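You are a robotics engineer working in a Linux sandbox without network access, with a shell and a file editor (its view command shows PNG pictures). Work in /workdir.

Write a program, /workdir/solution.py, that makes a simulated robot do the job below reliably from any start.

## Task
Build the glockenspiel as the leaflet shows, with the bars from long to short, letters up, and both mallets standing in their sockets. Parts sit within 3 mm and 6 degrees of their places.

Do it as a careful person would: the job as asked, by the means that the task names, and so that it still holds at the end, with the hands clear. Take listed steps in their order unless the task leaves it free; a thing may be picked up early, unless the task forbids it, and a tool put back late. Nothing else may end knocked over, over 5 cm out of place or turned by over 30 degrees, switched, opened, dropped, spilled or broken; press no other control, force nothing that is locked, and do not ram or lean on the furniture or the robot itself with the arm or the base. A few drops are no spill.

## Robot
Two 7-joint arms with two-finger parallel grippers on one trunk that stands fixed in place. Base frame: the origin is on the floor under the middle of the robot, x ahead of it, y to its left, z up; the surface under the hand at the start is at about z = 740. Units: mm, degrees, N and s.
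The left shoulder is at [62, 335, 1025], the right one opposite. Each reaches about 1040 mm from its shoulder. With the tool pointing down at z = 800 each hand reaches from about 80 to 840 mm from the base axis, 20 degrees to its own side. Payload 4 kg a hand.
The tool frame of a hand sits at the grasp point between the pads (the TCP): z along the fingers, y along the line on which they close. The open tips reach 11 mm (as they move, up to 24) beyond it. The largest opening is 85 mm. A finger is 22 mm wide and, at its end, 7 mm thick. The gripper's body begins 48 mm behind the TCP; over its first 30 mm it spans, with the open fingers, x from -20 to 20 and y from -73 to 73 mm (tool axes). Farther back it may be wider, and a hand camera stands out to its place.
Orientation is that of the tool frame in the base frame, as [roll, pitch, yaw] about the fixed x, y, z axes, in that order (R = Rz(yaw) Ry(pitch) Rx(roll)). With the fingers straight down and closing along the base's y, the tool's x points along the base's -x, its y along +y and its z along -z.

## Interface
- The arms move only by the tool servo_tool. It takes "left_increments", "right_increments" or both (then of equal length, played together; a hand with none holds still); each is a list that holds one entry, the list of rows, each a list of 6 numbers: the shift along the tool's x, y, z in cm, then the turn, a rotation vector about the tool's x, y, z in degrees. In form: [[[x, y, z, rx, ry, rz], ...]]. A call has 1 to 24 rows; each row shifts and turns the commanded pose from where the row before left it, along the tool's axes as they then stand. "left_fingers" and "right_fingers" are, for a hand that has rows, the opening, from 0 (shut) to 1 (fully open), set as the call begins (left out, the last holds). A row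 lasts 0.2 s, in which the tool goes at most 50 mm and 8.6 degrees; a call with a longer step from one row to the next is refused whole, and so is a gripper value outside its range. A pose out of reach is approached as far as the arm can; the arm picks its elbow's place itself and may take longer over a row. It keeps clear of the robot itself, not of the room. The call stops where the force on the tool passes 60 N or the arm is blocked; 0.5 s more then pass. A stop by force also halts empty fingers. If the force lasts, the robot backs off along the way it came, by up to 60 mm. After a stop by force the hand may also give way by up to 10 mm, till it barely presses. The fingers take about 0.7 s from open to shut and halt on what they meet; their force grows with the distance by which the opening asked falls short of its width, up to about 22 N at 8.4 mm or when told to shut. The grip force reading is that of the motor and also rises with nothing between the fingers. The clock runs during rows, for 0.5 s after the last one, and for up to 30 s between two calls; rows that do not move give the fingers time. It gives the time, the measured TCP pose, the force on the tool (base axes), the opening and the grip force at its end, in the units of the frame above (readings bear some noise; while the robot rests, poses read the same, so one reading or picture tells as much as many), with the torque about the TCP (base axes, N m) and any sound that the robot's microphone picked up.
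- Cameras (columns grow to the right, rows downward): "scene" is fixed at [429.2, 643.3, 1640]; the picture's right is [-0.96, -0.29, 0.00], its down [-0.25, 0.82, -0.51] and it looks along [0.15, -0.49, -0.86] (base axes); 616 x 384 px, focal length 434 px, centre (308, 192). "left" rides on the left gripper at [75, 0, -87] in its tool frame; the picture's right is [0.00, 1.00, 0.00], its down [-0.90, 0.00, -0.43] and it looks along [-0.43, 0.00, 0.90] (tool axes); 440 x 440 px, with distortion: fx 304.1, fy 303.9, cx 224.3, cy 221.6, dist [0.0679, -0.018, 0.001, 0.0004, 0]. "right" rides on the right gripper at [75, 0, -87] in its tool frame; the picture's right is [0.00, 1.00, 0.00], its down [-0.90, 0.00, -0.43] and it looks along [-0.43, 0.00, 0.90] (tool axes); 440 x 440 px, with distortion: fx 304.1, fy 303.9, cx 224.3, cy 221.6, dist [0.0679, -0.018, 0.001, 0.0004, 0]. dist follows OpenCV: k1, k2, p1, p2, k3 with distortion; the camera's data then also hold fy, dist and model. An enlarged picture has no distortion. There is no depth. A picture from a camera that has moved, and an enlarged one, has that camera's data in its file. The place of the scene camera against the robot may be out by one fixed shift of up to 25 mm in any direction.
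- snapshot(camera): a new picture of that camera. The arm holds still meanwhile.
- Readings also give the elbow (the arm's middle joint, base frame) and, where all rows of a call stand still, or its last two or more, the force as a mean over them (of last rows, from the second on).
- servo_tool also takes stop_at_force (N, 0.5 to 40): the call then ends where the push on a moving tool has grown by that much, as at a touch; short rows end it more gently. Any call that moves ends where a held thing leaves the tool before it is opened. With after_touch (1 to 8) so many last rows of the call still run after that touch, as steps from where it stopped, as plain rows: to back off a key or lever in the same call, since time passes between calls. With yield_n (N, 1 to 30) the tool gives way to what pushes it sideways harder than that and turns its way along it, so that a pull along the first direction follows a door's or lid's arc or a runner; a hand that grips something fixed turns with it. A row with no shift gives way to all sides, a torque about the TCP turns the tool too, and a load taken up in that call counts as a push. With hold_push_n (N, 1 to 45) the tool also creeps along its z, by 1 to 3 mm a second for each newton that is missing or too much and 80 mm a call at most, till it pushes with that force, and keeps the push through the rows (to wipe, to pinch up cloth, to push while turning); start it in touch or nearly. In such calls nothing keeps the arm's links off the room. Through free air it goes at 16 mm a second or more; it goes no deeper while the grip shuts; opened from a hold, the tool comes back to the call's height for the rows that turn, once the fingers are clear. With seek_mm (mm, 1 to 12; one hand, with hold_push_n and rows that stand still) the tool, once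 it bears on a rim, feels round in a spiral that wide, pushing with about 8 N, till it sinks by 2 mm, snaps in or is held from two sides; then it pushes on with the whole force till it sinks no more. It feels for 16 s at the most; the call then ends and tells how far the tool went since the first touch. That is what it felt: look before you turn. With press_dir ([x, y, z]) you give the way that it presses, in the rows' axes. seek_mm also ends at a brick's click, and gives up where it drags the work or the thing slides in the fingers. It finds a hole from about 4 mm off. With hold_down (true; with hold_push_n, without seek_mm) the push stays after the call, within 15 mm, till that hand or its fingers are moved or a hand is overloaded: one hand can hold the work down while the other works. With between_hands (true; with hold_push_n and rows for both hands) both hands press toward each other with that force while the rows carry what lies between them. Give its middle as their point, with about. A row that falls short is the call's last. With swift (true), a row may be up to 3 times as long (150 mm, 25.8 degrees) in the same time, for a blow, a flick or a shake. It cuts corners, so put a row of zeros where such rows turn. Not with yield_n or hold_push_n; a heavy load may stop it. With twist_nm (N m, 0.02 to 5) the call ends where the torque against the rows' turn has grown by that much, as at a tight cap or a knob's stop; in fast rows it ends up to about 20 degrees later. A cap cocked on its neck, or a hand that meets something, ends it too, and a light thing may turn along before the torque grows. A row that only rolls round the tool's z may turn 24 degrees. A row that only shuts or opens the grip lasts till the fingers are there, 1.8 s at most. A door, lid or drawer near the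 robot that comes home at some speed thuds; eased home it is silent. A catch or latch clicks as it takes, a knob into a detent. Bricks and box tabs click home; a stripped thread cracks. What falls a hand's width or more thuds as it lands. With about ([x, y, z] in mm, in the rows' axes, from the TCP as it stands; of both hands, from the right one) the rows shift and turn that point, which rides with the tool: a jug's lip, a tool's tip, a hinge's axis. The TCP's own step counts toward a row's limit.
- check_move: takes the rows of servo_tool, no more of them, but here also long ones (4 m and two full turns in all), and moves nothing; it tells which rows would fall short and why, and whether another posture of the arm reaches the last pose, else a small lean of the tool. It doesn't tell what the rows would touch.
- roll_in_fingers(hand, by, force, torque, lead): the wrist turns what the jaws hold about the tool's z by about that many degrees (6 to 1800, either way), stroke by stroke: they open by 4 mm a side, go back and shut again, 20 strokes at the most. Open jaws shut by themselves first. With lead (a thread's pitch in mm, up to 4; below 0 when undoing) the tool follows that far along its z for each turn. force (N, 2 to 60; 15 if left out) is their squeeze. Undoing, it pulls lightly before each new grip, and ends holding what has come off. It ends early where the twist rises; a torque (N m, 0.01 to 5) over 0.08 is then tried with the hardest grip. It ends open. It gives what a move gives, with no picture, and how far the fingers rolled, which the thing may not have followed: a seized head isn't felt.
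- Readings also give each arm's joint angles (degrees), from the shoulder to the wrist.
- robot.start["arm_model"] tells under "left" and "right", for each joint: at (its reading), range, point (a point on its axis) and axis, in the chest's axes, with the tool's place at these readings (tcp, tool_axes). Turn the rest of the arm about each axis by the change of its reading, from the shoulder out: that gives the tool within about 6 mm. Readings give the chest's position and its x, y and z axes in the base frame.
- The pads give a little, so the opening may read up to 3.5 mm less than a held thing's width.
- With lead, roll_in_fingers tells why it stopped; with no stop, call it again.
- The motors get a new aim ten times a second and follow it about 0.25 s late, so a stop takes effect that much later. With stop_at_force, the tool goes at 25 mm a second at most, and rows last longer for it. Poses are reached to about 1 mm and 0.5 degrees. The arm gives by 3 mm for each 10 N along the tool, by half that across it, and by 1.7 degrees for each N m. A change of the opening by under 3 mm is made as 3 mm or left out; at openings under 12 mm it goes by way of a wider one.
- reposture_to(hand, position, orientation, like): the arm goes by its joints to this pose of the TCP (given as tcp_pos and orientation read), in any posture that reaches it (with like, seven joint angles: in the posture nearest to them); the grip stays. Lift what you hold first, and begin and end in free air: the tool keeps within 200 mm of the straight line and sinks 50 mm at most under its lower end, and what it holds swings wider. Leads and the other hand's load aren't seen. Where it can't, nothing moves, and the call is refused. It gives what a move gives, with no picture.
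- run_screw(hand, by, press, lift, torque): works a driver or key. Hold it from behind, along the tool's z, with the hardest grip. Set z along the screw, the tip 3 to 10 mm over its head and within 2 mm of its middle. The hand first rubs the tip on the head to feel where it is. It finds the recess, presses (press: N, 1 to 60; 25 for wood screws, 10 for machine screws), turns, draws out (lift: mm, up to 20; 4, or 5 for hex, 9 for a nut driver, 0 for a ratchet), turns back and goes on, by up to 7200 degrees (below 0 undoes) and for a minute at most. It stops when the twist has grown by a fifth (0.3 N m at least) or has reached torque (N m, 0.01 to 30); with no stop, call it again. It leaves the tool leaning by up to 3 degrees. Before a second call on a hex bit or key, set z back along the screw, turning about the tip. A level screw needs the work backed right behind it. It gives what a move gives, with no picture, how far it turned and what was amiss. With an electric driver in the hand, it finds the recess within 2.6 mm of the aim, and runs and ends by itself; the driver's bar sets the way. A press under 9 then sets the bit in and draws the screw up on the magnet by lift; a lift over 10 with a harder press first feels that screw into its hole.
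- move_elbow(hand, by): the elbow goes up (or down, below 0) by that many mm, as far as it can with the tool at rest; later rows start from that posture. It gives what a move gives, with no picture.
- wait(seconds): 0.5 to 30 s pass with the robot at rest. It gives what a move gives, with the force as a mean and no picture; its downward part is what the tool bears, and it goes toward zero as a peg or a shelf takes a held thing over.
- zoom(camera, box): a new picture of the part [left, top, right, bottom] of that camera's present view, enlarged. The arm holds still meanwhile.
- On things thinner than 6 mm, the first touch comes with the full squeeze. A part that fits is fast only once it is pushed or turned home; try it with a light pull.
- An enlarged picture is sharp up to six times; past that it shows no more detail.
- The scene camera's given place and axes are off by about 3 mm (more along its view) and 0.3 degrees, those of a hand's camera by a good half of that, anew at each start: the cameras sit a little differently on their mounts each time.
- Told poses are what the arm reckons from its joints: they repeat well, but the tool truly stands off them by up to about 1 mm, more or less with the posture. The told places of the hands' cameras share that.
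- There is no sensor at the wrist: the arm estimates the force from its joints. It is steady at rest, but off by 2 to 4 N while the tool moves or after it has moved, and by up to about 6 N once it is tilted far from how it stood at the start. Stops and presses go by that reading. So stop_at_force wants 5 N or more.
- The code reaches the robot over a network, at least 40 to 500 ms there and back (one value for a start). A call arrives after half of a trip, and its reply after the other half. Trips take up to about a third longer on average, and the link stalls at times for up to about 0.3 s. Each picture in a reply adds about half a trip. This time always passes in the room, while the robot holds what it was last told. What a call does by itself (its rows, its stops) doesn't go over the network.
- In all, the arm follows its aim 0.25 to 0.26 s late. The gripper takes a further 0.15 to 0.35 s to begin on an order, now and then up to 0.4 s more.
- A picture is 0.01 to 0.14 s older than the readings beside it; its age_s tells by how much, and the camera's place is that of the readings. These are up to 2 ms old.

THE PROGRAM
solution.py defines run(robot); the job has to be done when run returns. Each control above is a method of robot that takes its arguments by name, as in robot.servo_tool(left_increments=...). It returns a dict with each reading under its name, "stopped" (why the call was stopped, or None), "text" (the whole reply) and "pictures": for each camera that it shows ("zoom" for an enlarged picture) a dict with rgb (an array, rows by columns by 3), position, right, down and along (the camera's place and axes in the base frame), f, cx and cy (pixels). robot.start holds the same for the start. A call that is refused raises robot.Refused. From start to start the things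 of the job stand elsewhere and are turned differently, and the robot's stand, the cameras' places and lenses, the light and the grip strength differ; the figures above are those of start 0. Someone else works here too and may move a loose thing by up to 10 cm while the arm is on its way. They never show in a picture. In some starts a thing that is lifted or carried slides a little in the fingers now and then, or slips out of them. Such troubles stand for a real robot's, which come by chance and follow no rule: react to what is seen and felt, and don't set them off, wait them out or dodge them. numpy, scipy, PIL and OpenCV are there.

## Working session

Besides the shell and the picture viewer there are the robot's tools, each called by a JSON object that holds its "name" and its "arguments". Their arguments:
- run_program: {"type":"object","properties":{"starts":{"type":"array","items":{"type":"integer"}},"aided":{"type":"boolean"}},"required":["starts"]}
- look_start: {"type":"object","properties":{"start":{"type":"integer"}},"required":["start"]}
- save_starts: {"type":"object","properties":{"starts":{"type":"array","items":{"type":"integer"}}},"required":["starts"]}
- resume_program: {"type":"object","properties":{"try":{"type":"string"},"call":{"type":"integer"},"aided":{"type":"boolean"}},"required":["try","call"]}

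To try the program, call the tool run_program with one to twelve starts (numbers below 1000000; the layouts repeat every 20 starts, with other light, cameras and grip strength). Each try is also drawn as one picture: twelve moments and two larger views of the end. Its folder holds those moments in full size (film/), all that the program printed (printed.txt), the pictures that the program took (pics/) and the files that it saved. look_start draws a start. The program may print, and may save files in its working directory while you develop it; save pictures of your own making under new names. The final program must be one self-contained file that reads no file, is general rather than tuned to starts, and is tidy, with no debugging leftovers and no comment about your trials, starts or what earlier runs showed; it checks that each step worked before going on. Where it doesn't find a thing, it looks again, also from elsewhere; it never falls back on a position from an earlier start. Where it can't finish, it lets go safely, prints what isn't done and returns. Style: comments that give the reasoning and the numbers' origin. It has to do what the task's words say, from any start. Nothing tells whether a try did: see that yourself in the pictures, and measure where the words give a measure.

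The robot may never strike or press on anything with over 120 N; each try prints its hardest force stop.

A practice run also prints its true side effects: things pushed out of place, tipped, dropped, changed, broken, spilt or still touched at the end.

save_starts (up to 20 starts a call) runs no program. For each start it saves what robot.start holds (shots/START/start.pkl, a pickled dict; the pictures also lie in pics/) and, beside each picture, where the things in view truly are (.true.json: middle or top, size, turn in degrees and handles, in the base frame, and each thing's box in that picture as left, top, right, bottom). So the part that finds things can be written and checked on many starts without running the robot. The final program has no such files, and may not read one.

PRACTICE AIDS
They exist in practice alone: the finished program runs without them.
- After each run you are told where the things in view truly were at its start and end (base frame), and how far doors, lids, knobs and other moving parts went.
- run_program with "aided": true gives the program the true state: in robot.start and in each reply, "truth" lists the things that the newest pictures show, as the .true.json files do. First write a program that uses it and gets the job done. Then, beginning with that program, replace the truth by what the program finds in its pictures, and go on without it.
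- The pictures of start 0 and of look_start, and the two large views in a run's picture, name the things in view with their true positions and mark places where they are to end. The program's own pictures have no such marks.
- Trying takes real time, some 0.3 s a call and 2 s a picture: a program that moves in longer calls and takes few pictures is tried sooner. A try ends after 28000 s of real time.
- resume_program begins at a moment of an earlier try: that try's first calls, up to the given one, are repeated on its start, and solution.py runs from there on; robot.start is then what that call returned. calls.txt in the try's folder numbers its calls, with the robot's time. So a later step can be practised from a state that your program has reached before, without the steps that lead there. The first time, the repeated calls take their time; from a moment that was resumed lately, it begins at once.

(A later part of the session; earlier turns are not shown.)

```bash
cd /workdir; wc -l src/*; cat src/1_parts.py src/3_arm.py
```

```text
  274 src/1_parts.py
  228 src/2_vision.py
  153 src/3_arm.py
  333 src/4_build.py
   61 src/debug.py
 1049 total
"""Builds the glockenspiel in the leaflet's order: two pin rails, eleven bars, two mallets.

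Every fit has about half a millimetre of play, less than the error of the cameras' mounts.  So
the hand that holds a part also looks at it and at its place in one picture: the errors are the
same for both and drop out of the short move that is left.

Units are mm, degrees and N.  A pose is a 4 x 4 matrix.  A part's x runs along its length, its y
across it, where the fingers close, and its z up.
"""
import cv2
import numpy as np
from scipy.spatial.transform import Rotation

TABLE = 740.0           # height of the table, from the robot's description
MAT, RIBS = 6.0, 14.0   # tops of the mats and of the ribs that the parts lie on, over the table

# The kit's sizes, measured in enlarged pictures taken from several sides.
PITCH = 24.5                                    # from pin to pin
WALL_TOP, DOWEL_TOP, DOWEL_X = 30.5, 47.0, 141.6
SOCKETS, SOCKET_TOP = ((85.15, 77.5), (129.85, 77.5)), 38.0
RAIL_TOP, FELT_TOP, PIN_TOP = 12.0, 13.9, 29.0  # over the rail's underside
BAR_WIDTH, BAR_THICK = 20.0, 4.0
NODE = 0.276                                    # a bar's holes lie this share of its length off its middle
HEAD_AT, HEAD_RADIUS, SHAFT_RADIUS = 165.0, 9.4, 3.0    # from the mallet's tip
SPREAD = NODE * 5 / PITCH                       # slope of a rail: each bar is 5 mm shorter than the last
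RAIL_Y = NODE * 105                             # half the rails' distance under the middle bar

# Hue (degrees), its tolerance, and the ranges of saturation and brightness, once the table is white.
COLOURS = {
    'red': (1, 9, (.42, 1.1), (.1, 9)), 'orange': (26, 8, (.64, 1.1), (.2, 9)),
    'yellow': (49, 9, (.55, 1.1), (.2, 9)), 'green': (125, 22, (.33, 1.1), (.12, 9)),
    'teal': (184, 15, (.42, 1.1), (.12, 9)), 'blue': (222, 13, (.42, 1.1), (.12, 9)),
    'purple': (267, 20, (.33, 1.1), (.12, 9)), 'pale': (36, 14, (.13, .5), (.3, 9)),
    'brown': (15, 16, (.17, .75), (.08, .42)), 'dark': (0, 999, (-1, 2), (-1, .24)),
    'vivid': (0, 999, (.27, 1.1), (.1, 9)),
}
# Mixes of red, green and blue that fall off outwards at an edge; all zero stands for any change.
WARM, DARK, ANY = (.7, 0, -.7), (-.58, -.58, -.58), (0, 0, 0)

# The letters, 5 cells wide and 7 high, to tell which way round a bar lies.
LETTERS = {
    'A': '..#.. .###. .#.#. .#.#. ##### ##.## #...#', 'B': '####. ##.## ##.## ####. ##.## ##.## ####.',
    'C': '.###. ##.## #.... #.... #.... ##.## .###.', 'D': '####. ##.## ##..# ##..# ##..# ##.## ####.',
    'E': '##### ##... ##... ##### ##... ##... #####', 'F': '##### ##... ##... ####. ##... ##... ##...',
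    'G': '.###. ##..# #.... #..## #...# ##..# .####',
}


# ---------------------------------------------------------------- poses

def pose(x=0.0, y=0.0, z=0.0, yaw=0.0, pitch=0.0, roll=0.0):
    out = np.eye(4)
    out[:3, :3] = Rotation.from_euler('xyz', [roll, pitch, yaw], degrees=True).as_matrix()
    out[:3, 3] = x, y, z
    return out


def nudge(step):
    """The pose of a shift and a rotation vector, given as six numbers."""
    out = pose(*step[:3])
    out[:3, :3] = Rotation.from_rotvec(step[3:], degrees=True).as_matrix()
    return out


def offset(a, b):
    """The six numbers that nudge pose a onto pose b, in a's axes."""
    d = np.linalg.inv(a) @ b
    return np.r_[d[:3, 3], Rotation.from_matrix(d[:3, :3]).as_rotvec(degrees=True)]


def apply(at, points):
    return np.asarray(points, float) @ at[:3, :3].T + at[:3, 3]


def raised(at, height):
    return pose(z=height) @ at


def heading(at):
    """Where x points on the table.  Taken from y, which stays level however far a hand leans."""
    level = np.cross(at[:3, 1], [0, 0, 1 if at[2, 2] > 0 else -1])
    return np.degrees(np.arctan2(level[1], level[0]))


def wrap(angle):
    return (angle + 180) % 360 - 180


def unit(v):
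    v = np.asarray(v, float)
    return v / (np.linalg.norm(v, axis=-1, keepdims=True) + 1e-12)


# ---------------------------------------------------------------- shapes of the parts
# An outline is an array with a row per point: place, tangent, outward direction, colour mix.

def box(x, y, z, at=np.eye(4)):
    """A solid from its three spans, as (pose of its middle, half sizes)."""
    spans = np.array([x, y, z], float)
    return at @ pose(*spans.mean(1)), np.abs(spans[:, 1] - spans[:, 0]) / 2


def line(a, b, outward, mix, gap=3.0):
    a, b = np.array(a, float), np.array(b, float)
    n = max(2, int(np.linalg.norm(b - a) / gap))
    points = a + (b - a) * ((np.arange(n) + .5) / n)[:, None]
    return np.hstack([points, np.tile(np.r_[unit(b - a), outward, mix], (n, 1))])


def arc(centre, radius, mix, n, start=(1, 0, 0), normal=(0, 0, 1), span=360, hole=False):
    """Part of a circle, reaching equally far to both sides of the direction `start`."""
    u = unit(start)
    v = np.cross(unit(normal), u)
    a = np.radians(span * ((np.arange(n) + .5) / n - .5))[:, None]
    radial = np.cos(a) * u + np.sin(a) * v
    return np.hstack([np.array(centre) + radius * radial, np.cos(a) * v - np.sin(a) * u,
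                      -radial if hole else radial, np.tile(mix, (n, 1))])


def rod(a, b, radius, eye, mix, gap=3.0):
    """The two flanks of a cylinder as the eye sees them."""
    a, b = np.array(a, float), np.array(b, float)
    side = unit(np.cross(b - a, eye - a))
    return np.vstack([line(a + s * radius * side, b + s * radius * side, s * side, mix, gap) for s in (1, -1)])


def slab(half_x, half_y, low, high, eye, mix, corner=1.0):
    """Rim of a plate.  Where the eye sees a side face, that face's lower edge is the rim."""
    rows = []
    for s in (1, -1):
        z = low if s * eye[1] > half_y else high
        rows.append(line((corner - half_x, s * half_y, z), (half_x - corner, s * half_y, z), (0, s, 0), mix))
        z = low if s * eye[0] > half_x else high
        rows.append(line((s * half_x, corner - half_y, z), (s * half_x, half_y - corner, z), (s, 0, 0), mix, 1.0))
    return np.vstack(rows)


def moved(outline, at):
    turn = at[:3, :3].T
    return np.hstack([apply(at, outline[:, :3]), outline[:, 3:6] @ turn, outline[:, 6:9] @ turn, outline[:, 9:]])


def tint(colour):
    """The mix that measures how much of this colour a pixel has, whatever its grey."""
    rgb = cv2.cvtColor(np.float32([[[COLOURS[colour][0], 1, 1]]]), cv2.COLOR_HSV2RGB)[0, 0]
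    return unit(rgb - rgb.mean())


class Shape:
    """solids: boxes that hide what is behind them.  patches: (colour, boxes), as seen from above."""
    solids = patches = ()

    def outline(self, eye):
        raise NotImplementedError

    def outline_at(self, at, eye):
        return moved(self.outline(apply(np.linalg.inv(at), eye)), at)

    def solids_at(self, at):
        return [(at @ middle, half) for middle, half in self.solids]


class Bar(Shape):
    """Origin in the middle of the underside; x towards the top of the letter."""
    width, turns, rests = BAR_WIDTH, np.arange(0, 180, 3), (RIBS, 0, MAT)

    def __init__(self, index):
        self.index, self.length = index, 130 - 5 * index
        self.colour = ('red', 'orange', 'yellow', 'green', 'teal', 'blue', 'purple')[index % 7]
        self.letter = 'CDEFGAB'[index % 7]
        self.name = f'{self.length} mm {self.colour} bar'
        self.holes = np.array([(s * NODE * self.length, 0, 0) for s in (1, -1)])
        self.solids = [box((-self.length / 2, self.length / 2), (-10, 10), (0, BAR_THICK))]
        self.patches = [(self.colour, self.solids)]
        # Its place on the frame, with the letter upright for a player who has the long bars on the left.
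        self.seat = pose((index - 5) * PITCH, 0, WALL_TOP + FELT_TOP, yaw=90)

    def outline(self, eye):
        mix = tint(self.colour)
        return np.vstack([slab(self.length / 2, BAR_WIDTH / 2, .3, BAR_THICK - .3, eye, mix, corner=3)]
                         + [arc((x, 0, BAR_THICK), 2.45, mix, 12, hole=True) for x in self.holes[:, 0]])


class Rail(Shape):
    """Origin in the middle of the underside.  The two rails are alike, and so are their ends."""
    name, width, turns, rests = 'pin rail', 13.8, np.arange(0, 180, 1.5), (RIBS, 0, MAT)
    pins = np.arange(-5, 6) * PITCH * np.hypot(1, SPREAD)
    holes = np.array([(s * DOWEL_X * np.hypot(1, SPREAD), 0, 0) for s in (1, -1)])
    solids = [box((-152.5, 152.5), (-6.9, 6.9), (0, RAIL_TOP))]
    patches = [('red', [box((-134.8, 134.8), (-5, 5), (RAIL_TOP, FELT_TOP))])]
    seats = [pose(0, s * RAIL_Y, WALL_TOP, yaw=-s * np.degrees(np.arctan(SPREAD))) for s in (1, -1)]

    def pin_outlines(self, eye):
        rows = []
        for x in self.pins:
            away = np.array([x - eye[0], -eye[1], 0]) + 1e-6
            rows.append(arc((x, 0, PIN_TOP - 1.3), 1.9, DARK, 5, away, span=150))    # under the tip's chamfer
            rows.append(rod((x, 0, FELT_TOP), (x, 0, PIN_TOP - 2), 1.9, eye, DARK))
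        return np.vstack(rows)

    def outline(self, eye):
        return np.vstack([slab(134.8, 5, RAIL_TOP, FELT_TOP, eye, tint('red')), self.pin_outlines(eye)]
                         + [arc((x, 0, RAIL_TOP), 3.25, DARK, 12) for x in self.holes[:, 0]])


class FallenRail(Shape):
    """A rail on its side, with the pins along y.  Origin under the middle of its wooden body."""
    name, turns, rests = 'fallen pin rail', np.arange(0, 360, 1.5), (0, RIBS, MAT)
    rail = pose(0, -RAIL_TOP / 2, Rail.width / 2, roll=-90)     # the upright rail's axes
    solids = Rail().solids_at(rail)
    patches = [('brown', solids), ('dark', [box((x - 2, x + 2), (9, 23), (5, 9)) for x in Rail.pins])]

    def outline(self, eye):
        body = slab(152.5, RAIL_TOP / 2, .3, Rail.width - .3, eye, WARM)
        pins = Rail().pin_outlines(apply(np.linalg.inv(self.rail), eye))
        return np.vstack([body[body[:, 7] < .5], moved(pins, self.rail)])     # the felt blurs the pins' side


class Mallet(Shape):
    """Origin on the shaft, at the grip; x towards the head."""
    name, width, turns = 'mallet', 2 * SHAFT_RADIUS, np.arange(0, 360, 2)
    rests = (RIBS + SHAFT_RADIUS, 7, MAT + 7)       # off its cradle, the head props the shaft up
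    tip, head = np.array([-100.0, 0, 0]), np.array([HEAD_AT - 100, 0, 0])    # held near its balance point
    solids = [box((tip[0], head[0]), (-3, 3), (-3, 3)), box((head[0] - 8, head[0] + 8), (-8, 8), (-8, 8))]
    patches = [('pale', [box((tip[0], head[0] - 10), (-3, 3), (-1, 1))]), ('red', solids[1:])]

    def outline(self, eye):
        sight = self.head - eye
        ball = arc(self.head, HEAD_RADIUS, tint('red'), 36, np.cross(sight, (0, 1, 0)), sight)
        end = self.tip + (.7, 0, 0)                 # the tip is rounded off
        far_side = np.cross((1, 0, 0), np.cross(eye - end, (1, 0, 0))) * np.sign(end[0] - eye[0])
        cap = arc(end, SHAFT_RADIUS - .2, ANY, 12, far_side, (1, 0, 0), span=110)
        cap[:, 6:9] = (-1, 0, 0)
        return np.vstack([ball, cap, rod(self.tip + (2, 0, 0), self.head - (12, 0, 0), SHAFT_RADIUS, eye, ANY)])


class Frame(Shape):
    """The frame and what has been put on it.  Origin on the table, under the middle bar; x towards
    the short bars, y towards the sockets."""
    name, turns, rests = 'frame', np.arange(0, 360, 3), (0,)

    def __init__(self):
        self.fitted = []        # (part, its pose on the frame)

    @property
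    def solids(self):
        walls = [box((-152, 152), (-6.5 * s, 10.2 * s), (-WALL_TOP, -.5), seat) for s, seat in zip((1, -1), Rail.seats)]
        return walls + self.posts + [solid for part, at in self.fitted for solid in part.solids_at(at)]

    @property
    def posts(self):
        return [box((x - 7, x + 7), (y - 7, y + 7), (SOCKET_TOP - 18, SOCKET_TOP - 1)) for x, y in SOCKETS]

    @property
    def patches(self):
        trough_and_plate = [box((-152, 152), (-28, 28), (0, 5)), box((74, 142), (28, 92), (0, 5))]
        return [('vivid', self.solids + trough_and_plate)]

    def outline(self, eye):
        rows = []
        for s in (1, -1):
            for end, out in ((152.7, 1), (133, -1)):
                y = RAIL_Y - SPREAD * s * end - 8
                rows.append(line((s * end, -y, WALL_TOP - .2), (s * end, y, WALL_TOP - .2), (s * out, 0, 0), WARM, 1.5))
            for end, y, out in ((151, 10.7, 1), (131, -7, -1)):
                a, b = ((x, s * (RAIL_Y - SPREAD * x + y), WALL_TOP - .2) for x in (-end, end))
                rows.append(line(a, b, (0, s * out, 0), WARM))
        for x, y in SOCKETS:
            away = np.array([x - eye[0], y - eye[1], 0])
            rows.append(arc((x, y, SOCKET_TOP), 10.3, DARK, 18, away, span=190))
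            rows.append(arc((x, y, SOCKET_TOP - .5), 3.7, DARK, 12))
        return np.vstack(rows + [part.outline_at(at, eye) for part, at in self.fitted])


# ---------------------------------------------------------------- moving

class Setback(Exception):
    """A step did not work; the part is looked for and tried again."""


class Arm:
    CAMERA = np.array([75, 0, -87])     # in the tool's axes, from the robot's description
    # Balls (x, y, z, radius) in the tool's axes that stand for knuckles, body, camera and wrist.
    BULK = np.array([(0, 35, -45, 24), (0, -35, -45, 24), (0, 0, -90, 42), (80, 0, -95, 30),
                     (50, 0, -190, 40), (0, 0, -200, 50), (0, 0, -310, 55)])

    def __init__(self, robot, side):
        self.robot, self.side = robot, side
        self.read(robot.start)
        self.aim = self.tool            # the commanded pose, from which the rows of each call go on
        model = robot.start['arm_model'][side]
        joints = np.array([*model['point'], model['tcp']])
        self.shoulder = robot.start['chest position'] + joints[1] @ robot.start['chest axes']
        self.upper, self.fore, self.hand = np.linalg.norm(np.diff(joints[[1, 3, 5, 7]], axis=0), axis=1)
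        self.white = white_point(robot.start['pictures'][side]['rgb'])
        self.mount = np.zeros(3)        # how far the camera is known to sit off its told place, in tool axes
        self.load = None                # (part, its pose in the tool's axes) while one is held

    def read(self, reply):
        roll, pitch, yaw = reply[f'{self.side}_orientation']
        self.tool = pose(*reply[f'{self.side}_tcp_pos'], yaw, pitch, roll)
        self.opening = reply[f'{self.side}_width']
        self.last_joint = reply[f'{self.side}_joint angles'][6]

    def picture(self, shot):
        shot = dict(shot, position=shot['position'] + self.tool[:3, :3] @ self.mount)
        return Picture(shot, self.white, gripper_solids(self.tool, self.opening))

    def look(self):
        reply = self.robot.snapshot(camera=self.side)
        if f'{self.side}_tcp_pos' in reply:
            self.read(reply)
        return self.picture(reply['pictures'][self.side])

    def wrist(self, tool):
        return apply(tool, (0, 0, -self.hand)) - self.shoulder

    def bearing(self, tool):
        x, y, _ = self.wrist(tool)
        return np.degrees(np.arctan2(y, x))

    def twist(self, tool, near=0.0):
        """About what the last joint reads at this pose: the hand's heading against the arm's."""
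        return near + wrap(heading(tool) - self.bearing(tool) - near)

    def strain(self, tool):
        """How awkward a pose is with the elbow up: 0 is easy, infinite is out of reach."""
        wrist = self.wrist(tool)
        span = np.linalg.norm(wrist)
        spare = self.upper + self.fore - span
        if spare < 14 or span < 255:        # the elbow bends from 2 to 145 degrees; this leaves a margin
            return np.inf
        out = wrist / span
        along = (self.upper ** 2 - self.fore ** 2 + span ** 2) / (2 * span)
        elbow = along * out + np.sqrt(self.upper ** 2 - along ** 2) * unit((0, 0, 1) - out[2] * out)
        forearm = unit(wrist - elbow)
        bend = np.degrees(np.arccos(forearm @ tool[:3, 2]))
        roll = np.degrees(np.arccos(np.clip(unit(np.cross(forearm, tool[:3, 2])) @ unit(np.cross((0, 0, 1), out)), -1, 1)))
        if bend > 110 or roll > 115:        # the wrist bends up to 117; more roll means passing its dead centre
            return np.inf
        # Near these limits the arm follows less exactly, or has to swing its elbow aside.
        return (max(0, 45 - spare) / 10 + max(0, 310 - span) / 30 + max(0, 30 - bend) / 10 + max(0, roll - 70) / 20
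                + max(0, abs(self.twist(tool)) - 135) / 15)

    def way(self, a, b, stride, wound):
        """Evenly spaced poses from a to b, turning the way round that keeps the last joint in range."""
        wound = self.twist(a, wound)
        target = self.twist(b, wound)
        if abs(target) > 190:       # the joint ends at 175, and the elbow's swing adds some 20
            target = wrap(target)
        swing = target - wound + wrap(self.bearing(b) - self.bearing(a))
        rest = offset(pose(yaw=swing) @ a, b)[3:]
        count = int(max(np.linalg.norm(b[:3, 3] - a[:3, 3]) / stride, (abs(swing) + np.linalg.norm(rest)) / 8)) + 1
        poses = []
        for t in np.arange(1, count + 1) / count:
            poses.append(pose(yaw=swing * t) @ a @ nudge(np.r_[0, 0, 0, rest * t]))
            poses[-1][:3, 3] = a[:3, 3] + t * (b[:3, 3] - a[:3, 3])
        return poses, target

    def servo(self, poses, opening=None, **options):
        """One call through these poses.  Gives why it stopped, or None."""
        rows = [(offset(a, b) / (10, 10, 10, 1, 1, 1)).tolist() for a, b in zip([self.aim, *poses], poses)]
        options[f'{self.side}_increments'] = [rows]
        if opening is not None:
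            options[f'{self.side}_fingers'] = float(np.clip(opening / 85, 0, 1))
        reply = self.robot.servo_tool(**options)
        self.read(reply)
        aim, lag = poses[-1], offset(poses[-1], self.tool)
        if reply['stopped'] or np.linalg.norm(lag[:3]) > 4 or np.linalg.norm(lag[3:]) > 2:
            # The robot takes its command back to where the tool got to on the way.
            nearest = min([self.aim, *poses], key=lambda p: np.linalg.norm(offset(p, self.tool) * (1, 1, 1, 5, 5, 5)))
            aim = nearest if np.linalg.norm(offset(nearest, self.tool)[3:]) < .6 else self.tool
            aim = aim.copy()
            aim[:3, 3] = self.tool[:3, 3]
        self.aim = aim
        return reply['stopped']

    def move(self, *goals, opening=None):
        """Through free air, by way of each goal."""
        poses, wound = [self.aim], self.last_joint
        for goal in goals:
            more, wound = self.way(poses[-1], goal, 32 if self.load else 45, wound)
            poses += more
        calls = -(-(len(poses) - 1) // 24)
        for rows in np.array_split(np.array(poses[1:]), calls):
            stopped = self.servo(list(rows), opening)
            self.check_load()
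            if stopped:
                raise Setback(f'the {self.side} arm was stopped: {stopped}')
        lag = offset(goals[-1], self.tool)
        if np.linalg.norm(lag[:3]) > 4 or np.linalg.norm(lag[3:]) > 2:
            raise Setback(f'the {self.side} arm fell short of a pose')
        # After a stop the true command is known only to a millimetre; over many moves the readings tell it.
        self.aim = self.aim @ nudge(.2 * lag)

    def feel(self, goal, stride, force=6):
        """Slowly to the goal.  Tells whether something was touched first."""
        poses, _ = self.way(self.aim, goal, stride, self.last_joint)
        for first in range(0, len(poses), 24):
            if self.servo(poses[first:first + 24], stop_at_force=force):
                return True
        return False

    def creep(self, goal, points, heights):
        """Comes down over the goal in short steps and steers out the joints' sticking (some 0.7 mm), so that
        the given points of the load stand true.  Gives the correction that the rest of the way needs."""
        trim = np.zeros(6)
        for height in [*heights, *heights[-1:] * 4]:
            wanted = raised(goal, height)
            if self.servo([wanted @ nudge(trim)], stop_at_force=6):
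                self.check_load()
                raise Setback('something is in the way')
            error = np.linalg.norm((apply(self.tool, points) - apply(wanted, points))[:, :2], axis=1).max()
            if height == heights[-1] and error < .4:
                break
            trim = trim + .5 * offset(self.tool, wanted)
        return np.linalg.inv(wanted) @ self.aim

    def grip(self, opening):
        self.servo([self.aim], opening)

    def check_load(self):
        if self.load and self.opening < self.load[0].width - 3.5:       # the pads give by up to 3.5 mm
            part, self.load = self.load[0], None
            raise Setback(f'the {part.name} slipped out of the fingers')
```

```bash
cd /workdir; cat src/2_vision.py
```

```text
# ---------------------------------------------------------------- seeing

def finger_reach(opening):
    """How far the finger tips stand beyond the TCP; they swing back on an arc as they open."""
    return float(np.interp(opening, [0, 20, 30, 43, 60, 85], [24.2, 24.0, 23.4, 22.2, 19.2, 11.0]))


def gripper_solids(tool, opening):
    """Pads, finger backs, links and palm, a little enlarged, for what they hide from the camera."""
    tip, gap = finger_reach(opening), opening / 2
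    solids = [box((-21, 21), (-75, 75), (-78, -47), tool)]
    for s in (1, -1):
        solids += [box((-11.5, 11.5), (s * (gap + .3), s * (gap + 8)), (tip - 38, tip + .5), tool),
                   box((-9, 9), (s * (gap + 3), s * (gap + 18)), (tip - 50, tip - 6), tool),
                   box((-16, 16), (s * (gap / 2 + 3), s * (gap + 48)), (-48, tip - 42), tool)]
    return solids


class Picture:
    """A hand camera's picture as a plain pinhole view, with the colour cast taken out."""

    def __init__(self, shot, white, blockers):
        self.f, self.centre = shot['f'], np.array([shot['cx'], shot['cy']], float)
        rgb = np.asarray(shot['rgb'])
        if shot.get('dist') is not None:
            lens = np.array([[self.f, 0, shot['cx']], [0, shot.get('fy', self.f), shot['cy']], [0, 0, 1]])
            ideal = lens.copy()
            ideal[1, 1] = self.f
            maps = cv2.initUndistortRectifyMap(lens, np.array(shot['dist']), None, ideal, rgb.shape[1::-1], cv2.CV_32F)
            rgb = cv2.remap(rgb, *maps, cv2.INTER_CUBIC)
        self.rgb = (rgb / (255 * white)).astype(np.float32)
        self.size = np.array(rgb.shape[1::-1])
        self.eye = np.array(shot['position'], float)
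        self.axes = np.array([shot['right'], shot['down'], shot['along']], float)
        self.blockers = blockers
        self.hsv = cv2.cvtColor(cv2.GaussianBlur(self.rgb, (0, 0), .7), cv2.COLOR_RGB2HSV)

    def project(self, points):
        local = (points - self.eye) @ self.axes.T
        return self.centre + self.f * local[..., :2] / np.maximum(local[..., 2:], 1)

    def sample(self, image, points):
        """The image's values at a 2-D array of points in space."""
        return cv2.remap(image, self.project(points).astype(np.float32), None, cv2.INTER_LINEAR)

    def likeness(self, colour):
        """For each pixel, from 0 to 1, how well it has this colour."""
        hue, spread, *ranges = COLOURS[colour]
        like = np.clip(2 - np.abs(wrap(self.hsv[..., 0] - hue)) / spread * 1.5, 0, 1)
        for channel, (low, high) in zip((1, 2), ranges):
            value = self.hsv[..., channel]
            like *= np.clip(np.minimum(value - low, high - value) / .08 + .5, 0, 1)
        return like.astype(np.float32)

    def shows(self, points, solids=()):
        """Which points lie inside the picture with none of the solids in the line of sight."""
        uv = self.project(points)
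        clear = ((uv > 8) & (uv < self.size - 9)).all(1)
        start = points + 2 * unit(self.eye - points)    # off the surface that the point itself lies on
        for middle, half in [*self.blockers, *solids]:
            back = np.linalg.inv(middle)
            a = apply(back, start)
            ray = apply(back, self.eye) - a + 1e-9
            near, far = np.sort([(-half - a) / ray, (half - a) / ray], axis=0)
            clear &= np.maximum(near.max(1), 0) > np.minimum(far.min(1), 1)
        return clear

    def edges(self, shape, at, solids):
        """Visible outline points: in the shape's axes, in the picture, their outward normals, their mixes."""
        outline = shape.outline_at(at, self.eye)
        outline = outline[self.shows(outline[:, :3], [*solids, *shape.solids_at(at)])]
        points = outline[:, :3]
        uv = self.project(points)
        normal = unit(self.project(points + .1 * outline[:, 3:6]) - uv)[:, ::-1] * (1, -1)
        normal *= np.sign(((self.project(points + .1 * outline[:, 6:9]) - uv) * normal).sum(1))[:, None]
        return apply(np.linalg.inv(at), points), uv, normal, outline[:, 9:]


def contrast(fall, mix):
    """Strength of an edge from the fall of red, green and blue across it."""
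    return np.where(mix.any(-1), (fall * mix).sum(-1), .7 * np.linalg.norm(fall, axis=-1))


def search(picture, shape, count):
    """Rough poses (x, y, yaw): where the shape's colours fill its footprint and stop around it."""
    cell = 2.5
    xs, ys = np.arange(120, 950, cell), np.arange(-680, 680, cell)      # all that the arms can reach
    layers = []
    for colour, boxes in shape.patches:
        z = TABLE + shape.rests[0] + np.mean([middle[2, 3] for middle, _ in boxes])
        grid = np.stack([*np.meshgrid(xs, ys), np.full((len(ys), len(xs)), z)], -1)
        layers.append(picture.sample(cv2.GaussianBlur(picture.likeness(colour), (0, 0), .8), grid))
    corners = np.array([(1, 1, 0), (1, -1, 0), (-1, -1, 0), (-1, 1, 0)])
    prints = [np.array([apply(middle, corners * half)[:, :2] for middle, half in boxes]) / cell
              for _, boxes in shape.patches]
    reach = int(max(np.linalg.norm(p, axis=2).max() for p in prints)) + 8
    best, best_turn = np.zeros_like(layers[0]), np.zeros_like(layers[0])
    for turn in shape.turns:
        score = 0
        for layer, quads in zip(layers, prints):
            inside = np.zeros((2 * reach + 1,) * 2, np.uint8)
            for quad in quads @ pose(yaw=turn)[:2, :2].T + reach:
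                cv2.fillConvexPoly(inside, np.int32(np.round(quad * 16)), 1, shift=4)
            around = cv2.dilate(inside, np.ones((9, 9), np.uint8)) - cv2.dilate(inside, np.ones((3, 3), np.uint8))
            score = score + cv2.filter2D(layer, -1, np.float32(inside / inside.sum() - around / around.sum()),
                                         borderType=cv2.BORDER_CONSTANT) / len(layers)
        best_turn[score > best] = turn
        best = np.maximum(best, score)
    found = []
    while len(found) < count and best.max() > .2:       # a fifth of a clean match is worth a closer look
        row, column = np.unravel_index(best.argmax(), best.shape)
        found.append(pose(xs[column], ys[row], TABLE + shape.rests[0], best_turn[row, column]))
        for quad in prints[0] @ found[-1][:2, :2].T + (column, row):    # the next one has to lie elsewhere
            cv2.fillConvexPoly(best, np.int32(quad), 0)
            cv2.polylines(best, [np.int32(quad)], True, 0, 7)
    return found


def align(picture, shape, at, ranges, solids=()):
    """Tries a grid of poses within +- ranges (six numbers); gives the one with most contrast on the outline."""
    points, uv, normal, mix = picture.edges(shape, at, solids)
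    if len(points) < 10:
        return at
    keep = slice(None, None, len(points) // 200 + 1)
    points, uv, normal, mix = points[keep], uv[keep], normal[keep], mix[keep]
    axes = []
    for k, span in enumerate(ranges):       # steps that move the outline by about two pixels
        speed = np.percentile(np.linalg.norm(picture.project(apply(at @ nudge(np.eye(6)[k]), points)) - uv, axis=1), 80)
        axes.append(np.linspace(-span, span, 2 * min(int(np.ceil(span * speed / 2)), 14) + 1))
    steps = np.stack(np.meshgrid(*axes), -1).reshape(-1, 6)
    turns = at[:3, :3] @ Rotation.from_rotvec(steps[:, 3:], degrees=True).as_matrix()
    tried = points @ turns.transpose(0, 2, 1) + apply(at, steps[:, :3])[:, None]
    uv = picture.project(tried).astype(np.float32)
    soft = cv2.GaussianBlur(picture.rgb, (0, 0), 1.3)
    inner, outer = (cv2.remap(soft, uv + np.float32(s * normal), None, cv2.INTER_LINEAR, borderMode=cv2.BORDER_REPLICATE)
                    for s in (-1.5, 1.5))
    score = np.tanh(np.maximum(contrast(inner - outer, mix), 0) / .08).mean(1)      # no strong edge outvotes the rest
    return at @ nudge(steps[score.argmax()])


def fit(pictures, shape, at, doubts, solids=()):
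    """Pulls the outline onto the nearest edges.  doubts: how far off each of the six numbers may be.
    Gives the pose and its quality: the share of the visible outline that then lies on an edge.  The long
    sides alone would also match a part that is shifted or longer, so ends and holes are counted apart."""
    start, prior = at, 1 / np.maximum(doubts, 1e-3) ** 2
    for window in (4, 3, 2, 2, 2):      # pixels searched to each side
        slopes, gaps, found = [np.zeros((0, 6))], [[]], [np.zeros(0, bool)]
        for picture in pictures:
            points, uv, normal, mix = picture.edges(shape, at, solids)
            if not len(points):
                continue
            ticks = np.arange(-window - 1, window + 1.01, .25)
            across = np.float32(uv[:, None] + normal[:, None] * ticks[:, None])
            profile = cv2.remap(cv2.GaussianBlur(picture.rgb, (0, 0), .6), across, None, cv2.INTER_CUBIC)
            strength, ticks = contrast(profile[:, :-8] - profile[:, 8:], mix[:, None]), ticks[4:-4]
            peak = strength.argmax(1)
            found.append((strength.max(1) > .025) & (peak > 0) & (peak < len(ticks) - 1))   # over the grain
            before, top, after = (strength[np.arange(len(peak)), np.clip(peak + k, 0, len(ticks) - 1)] for k in (-1, 0, 1))
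            gaps.append(ticks[peak] + .125 * (after - before) / np.maximum(2 * top - before - after, 1e-6))
            slopes.append(np.transpose([((picture.project(apply(at @ nudge(step), points)) - uv) * normal).sum(1) / .01
                                        for step in np.eye(6) * .01]))
        slopes, gaps, found, step = np.vstack(slopes), np.concatenate(gaps), np.concatenate(found), np.zeros(6)
        if found.sum() < 25:
            return start, 0.0
        for _ in range(8):      # stray edges lose their weight; neighbours err together, so each counts as 1 pixel
            weights = found / (1 + ((gaps - slopes @ step) / (window / 4)) ** 2)
            step = np.linalg.solve(slopes.T * weights @ slopes + np.diag(prior),
                                   slopes.T * weights @ gaps - prior * offset(start, at))
        at = at @ nudge(step)
    good = found & (np.abs(gaps - slopes @ step) < .9)
    crosswise = np.abs(slopes[:, 0]) > np.abs(slopes[:, 1])
    return at, float(min(good[kind].sum() / max(kind.sum(), 8) for kind in (crosswise, ~crosswise)))


def filled(picture, shape, at, solids=()):
    """The share of the shape's visible top that has its main colour, in its worst third."""
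    colour, boxes = shape.patches[0]
    spots = np.stack(np.meshgrid(np.linspace(-.9, .9, 15), (-.5, .5), 1, indexing='ij'), -1).reshape(-1, 3)
    points = np.vstack([apply(at @ middle, spots * half) for middle, half in boxes])
    points = points[picture.shows(points, solids)]
    if len(points) < 6:
        return 0.0
    like = picture.sample(picture.likeness(colour), points[None])[0]
    return float(min(third.mean() for third in np.array_split(like, 3)))


def letter_side(picture, bar, at):
    """+1 or -1: whether the top of the bar's letter points along x or against it.  0: no letter shows."""
    up, left = np.meshgrid(np.arange(11, -11, -.25), np.arange(8, -8, -.25), indexing='ij')
    patch = picture.sample(picture.rgb, apply(at, np.stack([up, left, np.full_like(up, BAR_THICK)], -1)))
    whiteness = patch.min(2) / (patch.max(2) + .02)
    ink = whiteness > (np.percentile(whiteness, 25) + .9) / 2       # halfway from the bar's colour to white
    if ink.mean() < .04:        # the thinnest letter covers a tenth of this patch
        return 0
    rows, columns = (np.flatnonzero(ink.sum(axis) > 2) for axis in (1, 0))
    cells = cv2.resize(np.float32(ink[rows[0]:rows[-1] + 1, columns[0]:columns[-1] + 1]), (5, 7), interpolation=cv2.INTER_AREA)
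    letter = np.array([[cell == '#' for cell in row] for row in LETTERS[bar.letter].split()])
    return 1 if (cells * letter).sum() >= (cells[::-1, ::-1] * letter).sum() else -1


def locate(picture, shape, count=3):
    """All the poses at which this picture shows the shape lying, as (quality, pose), best first."""
    found = []
    for rough in search(picture, shape, count):
        tries = []
        for rest in shape.rests:        # on the same line of sight, at each height that it may lie at
            at = rough.copy()
            at[:3, 3] += (rest - shape.rests[0]) * (picture.eye - at[:3, 3]) / (picture.eye[2] - at[2, 3])
            wide = isinstance(shape, Frame)     # its tall walls blur the footprint
            at = align(picture, shape, at, (20, 20, 0, 0, 0, 6) if wide else (28, 6, 0, 0, 0, 3))
            at, quality = fit([picture], shape, at, (5, 5, 3, 0, 0, 3))
            tries.append((quality, at))
            if quality > .85:
                break
        quality, at = max(tries, key=lambda t: t[0])
        if quality > .55 and filled(picture, shape, at) > .4:
            found.append((quality, at))
    return sorted(found, key=lambda t: -t[0])


def white_point(rgb):
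    """The camera's colour cast, from the white table that fills the brighter part of a wide view."""
    pixels = np.asarray(rgb, float).reshape(-1, 3)
    level = pixels.min(1)
    white = np.median(pixels[(level >= np.percentile(level, 75)) & (level <= np.percentile(level, 95))], axis=0)
    return white / white.mean()
```

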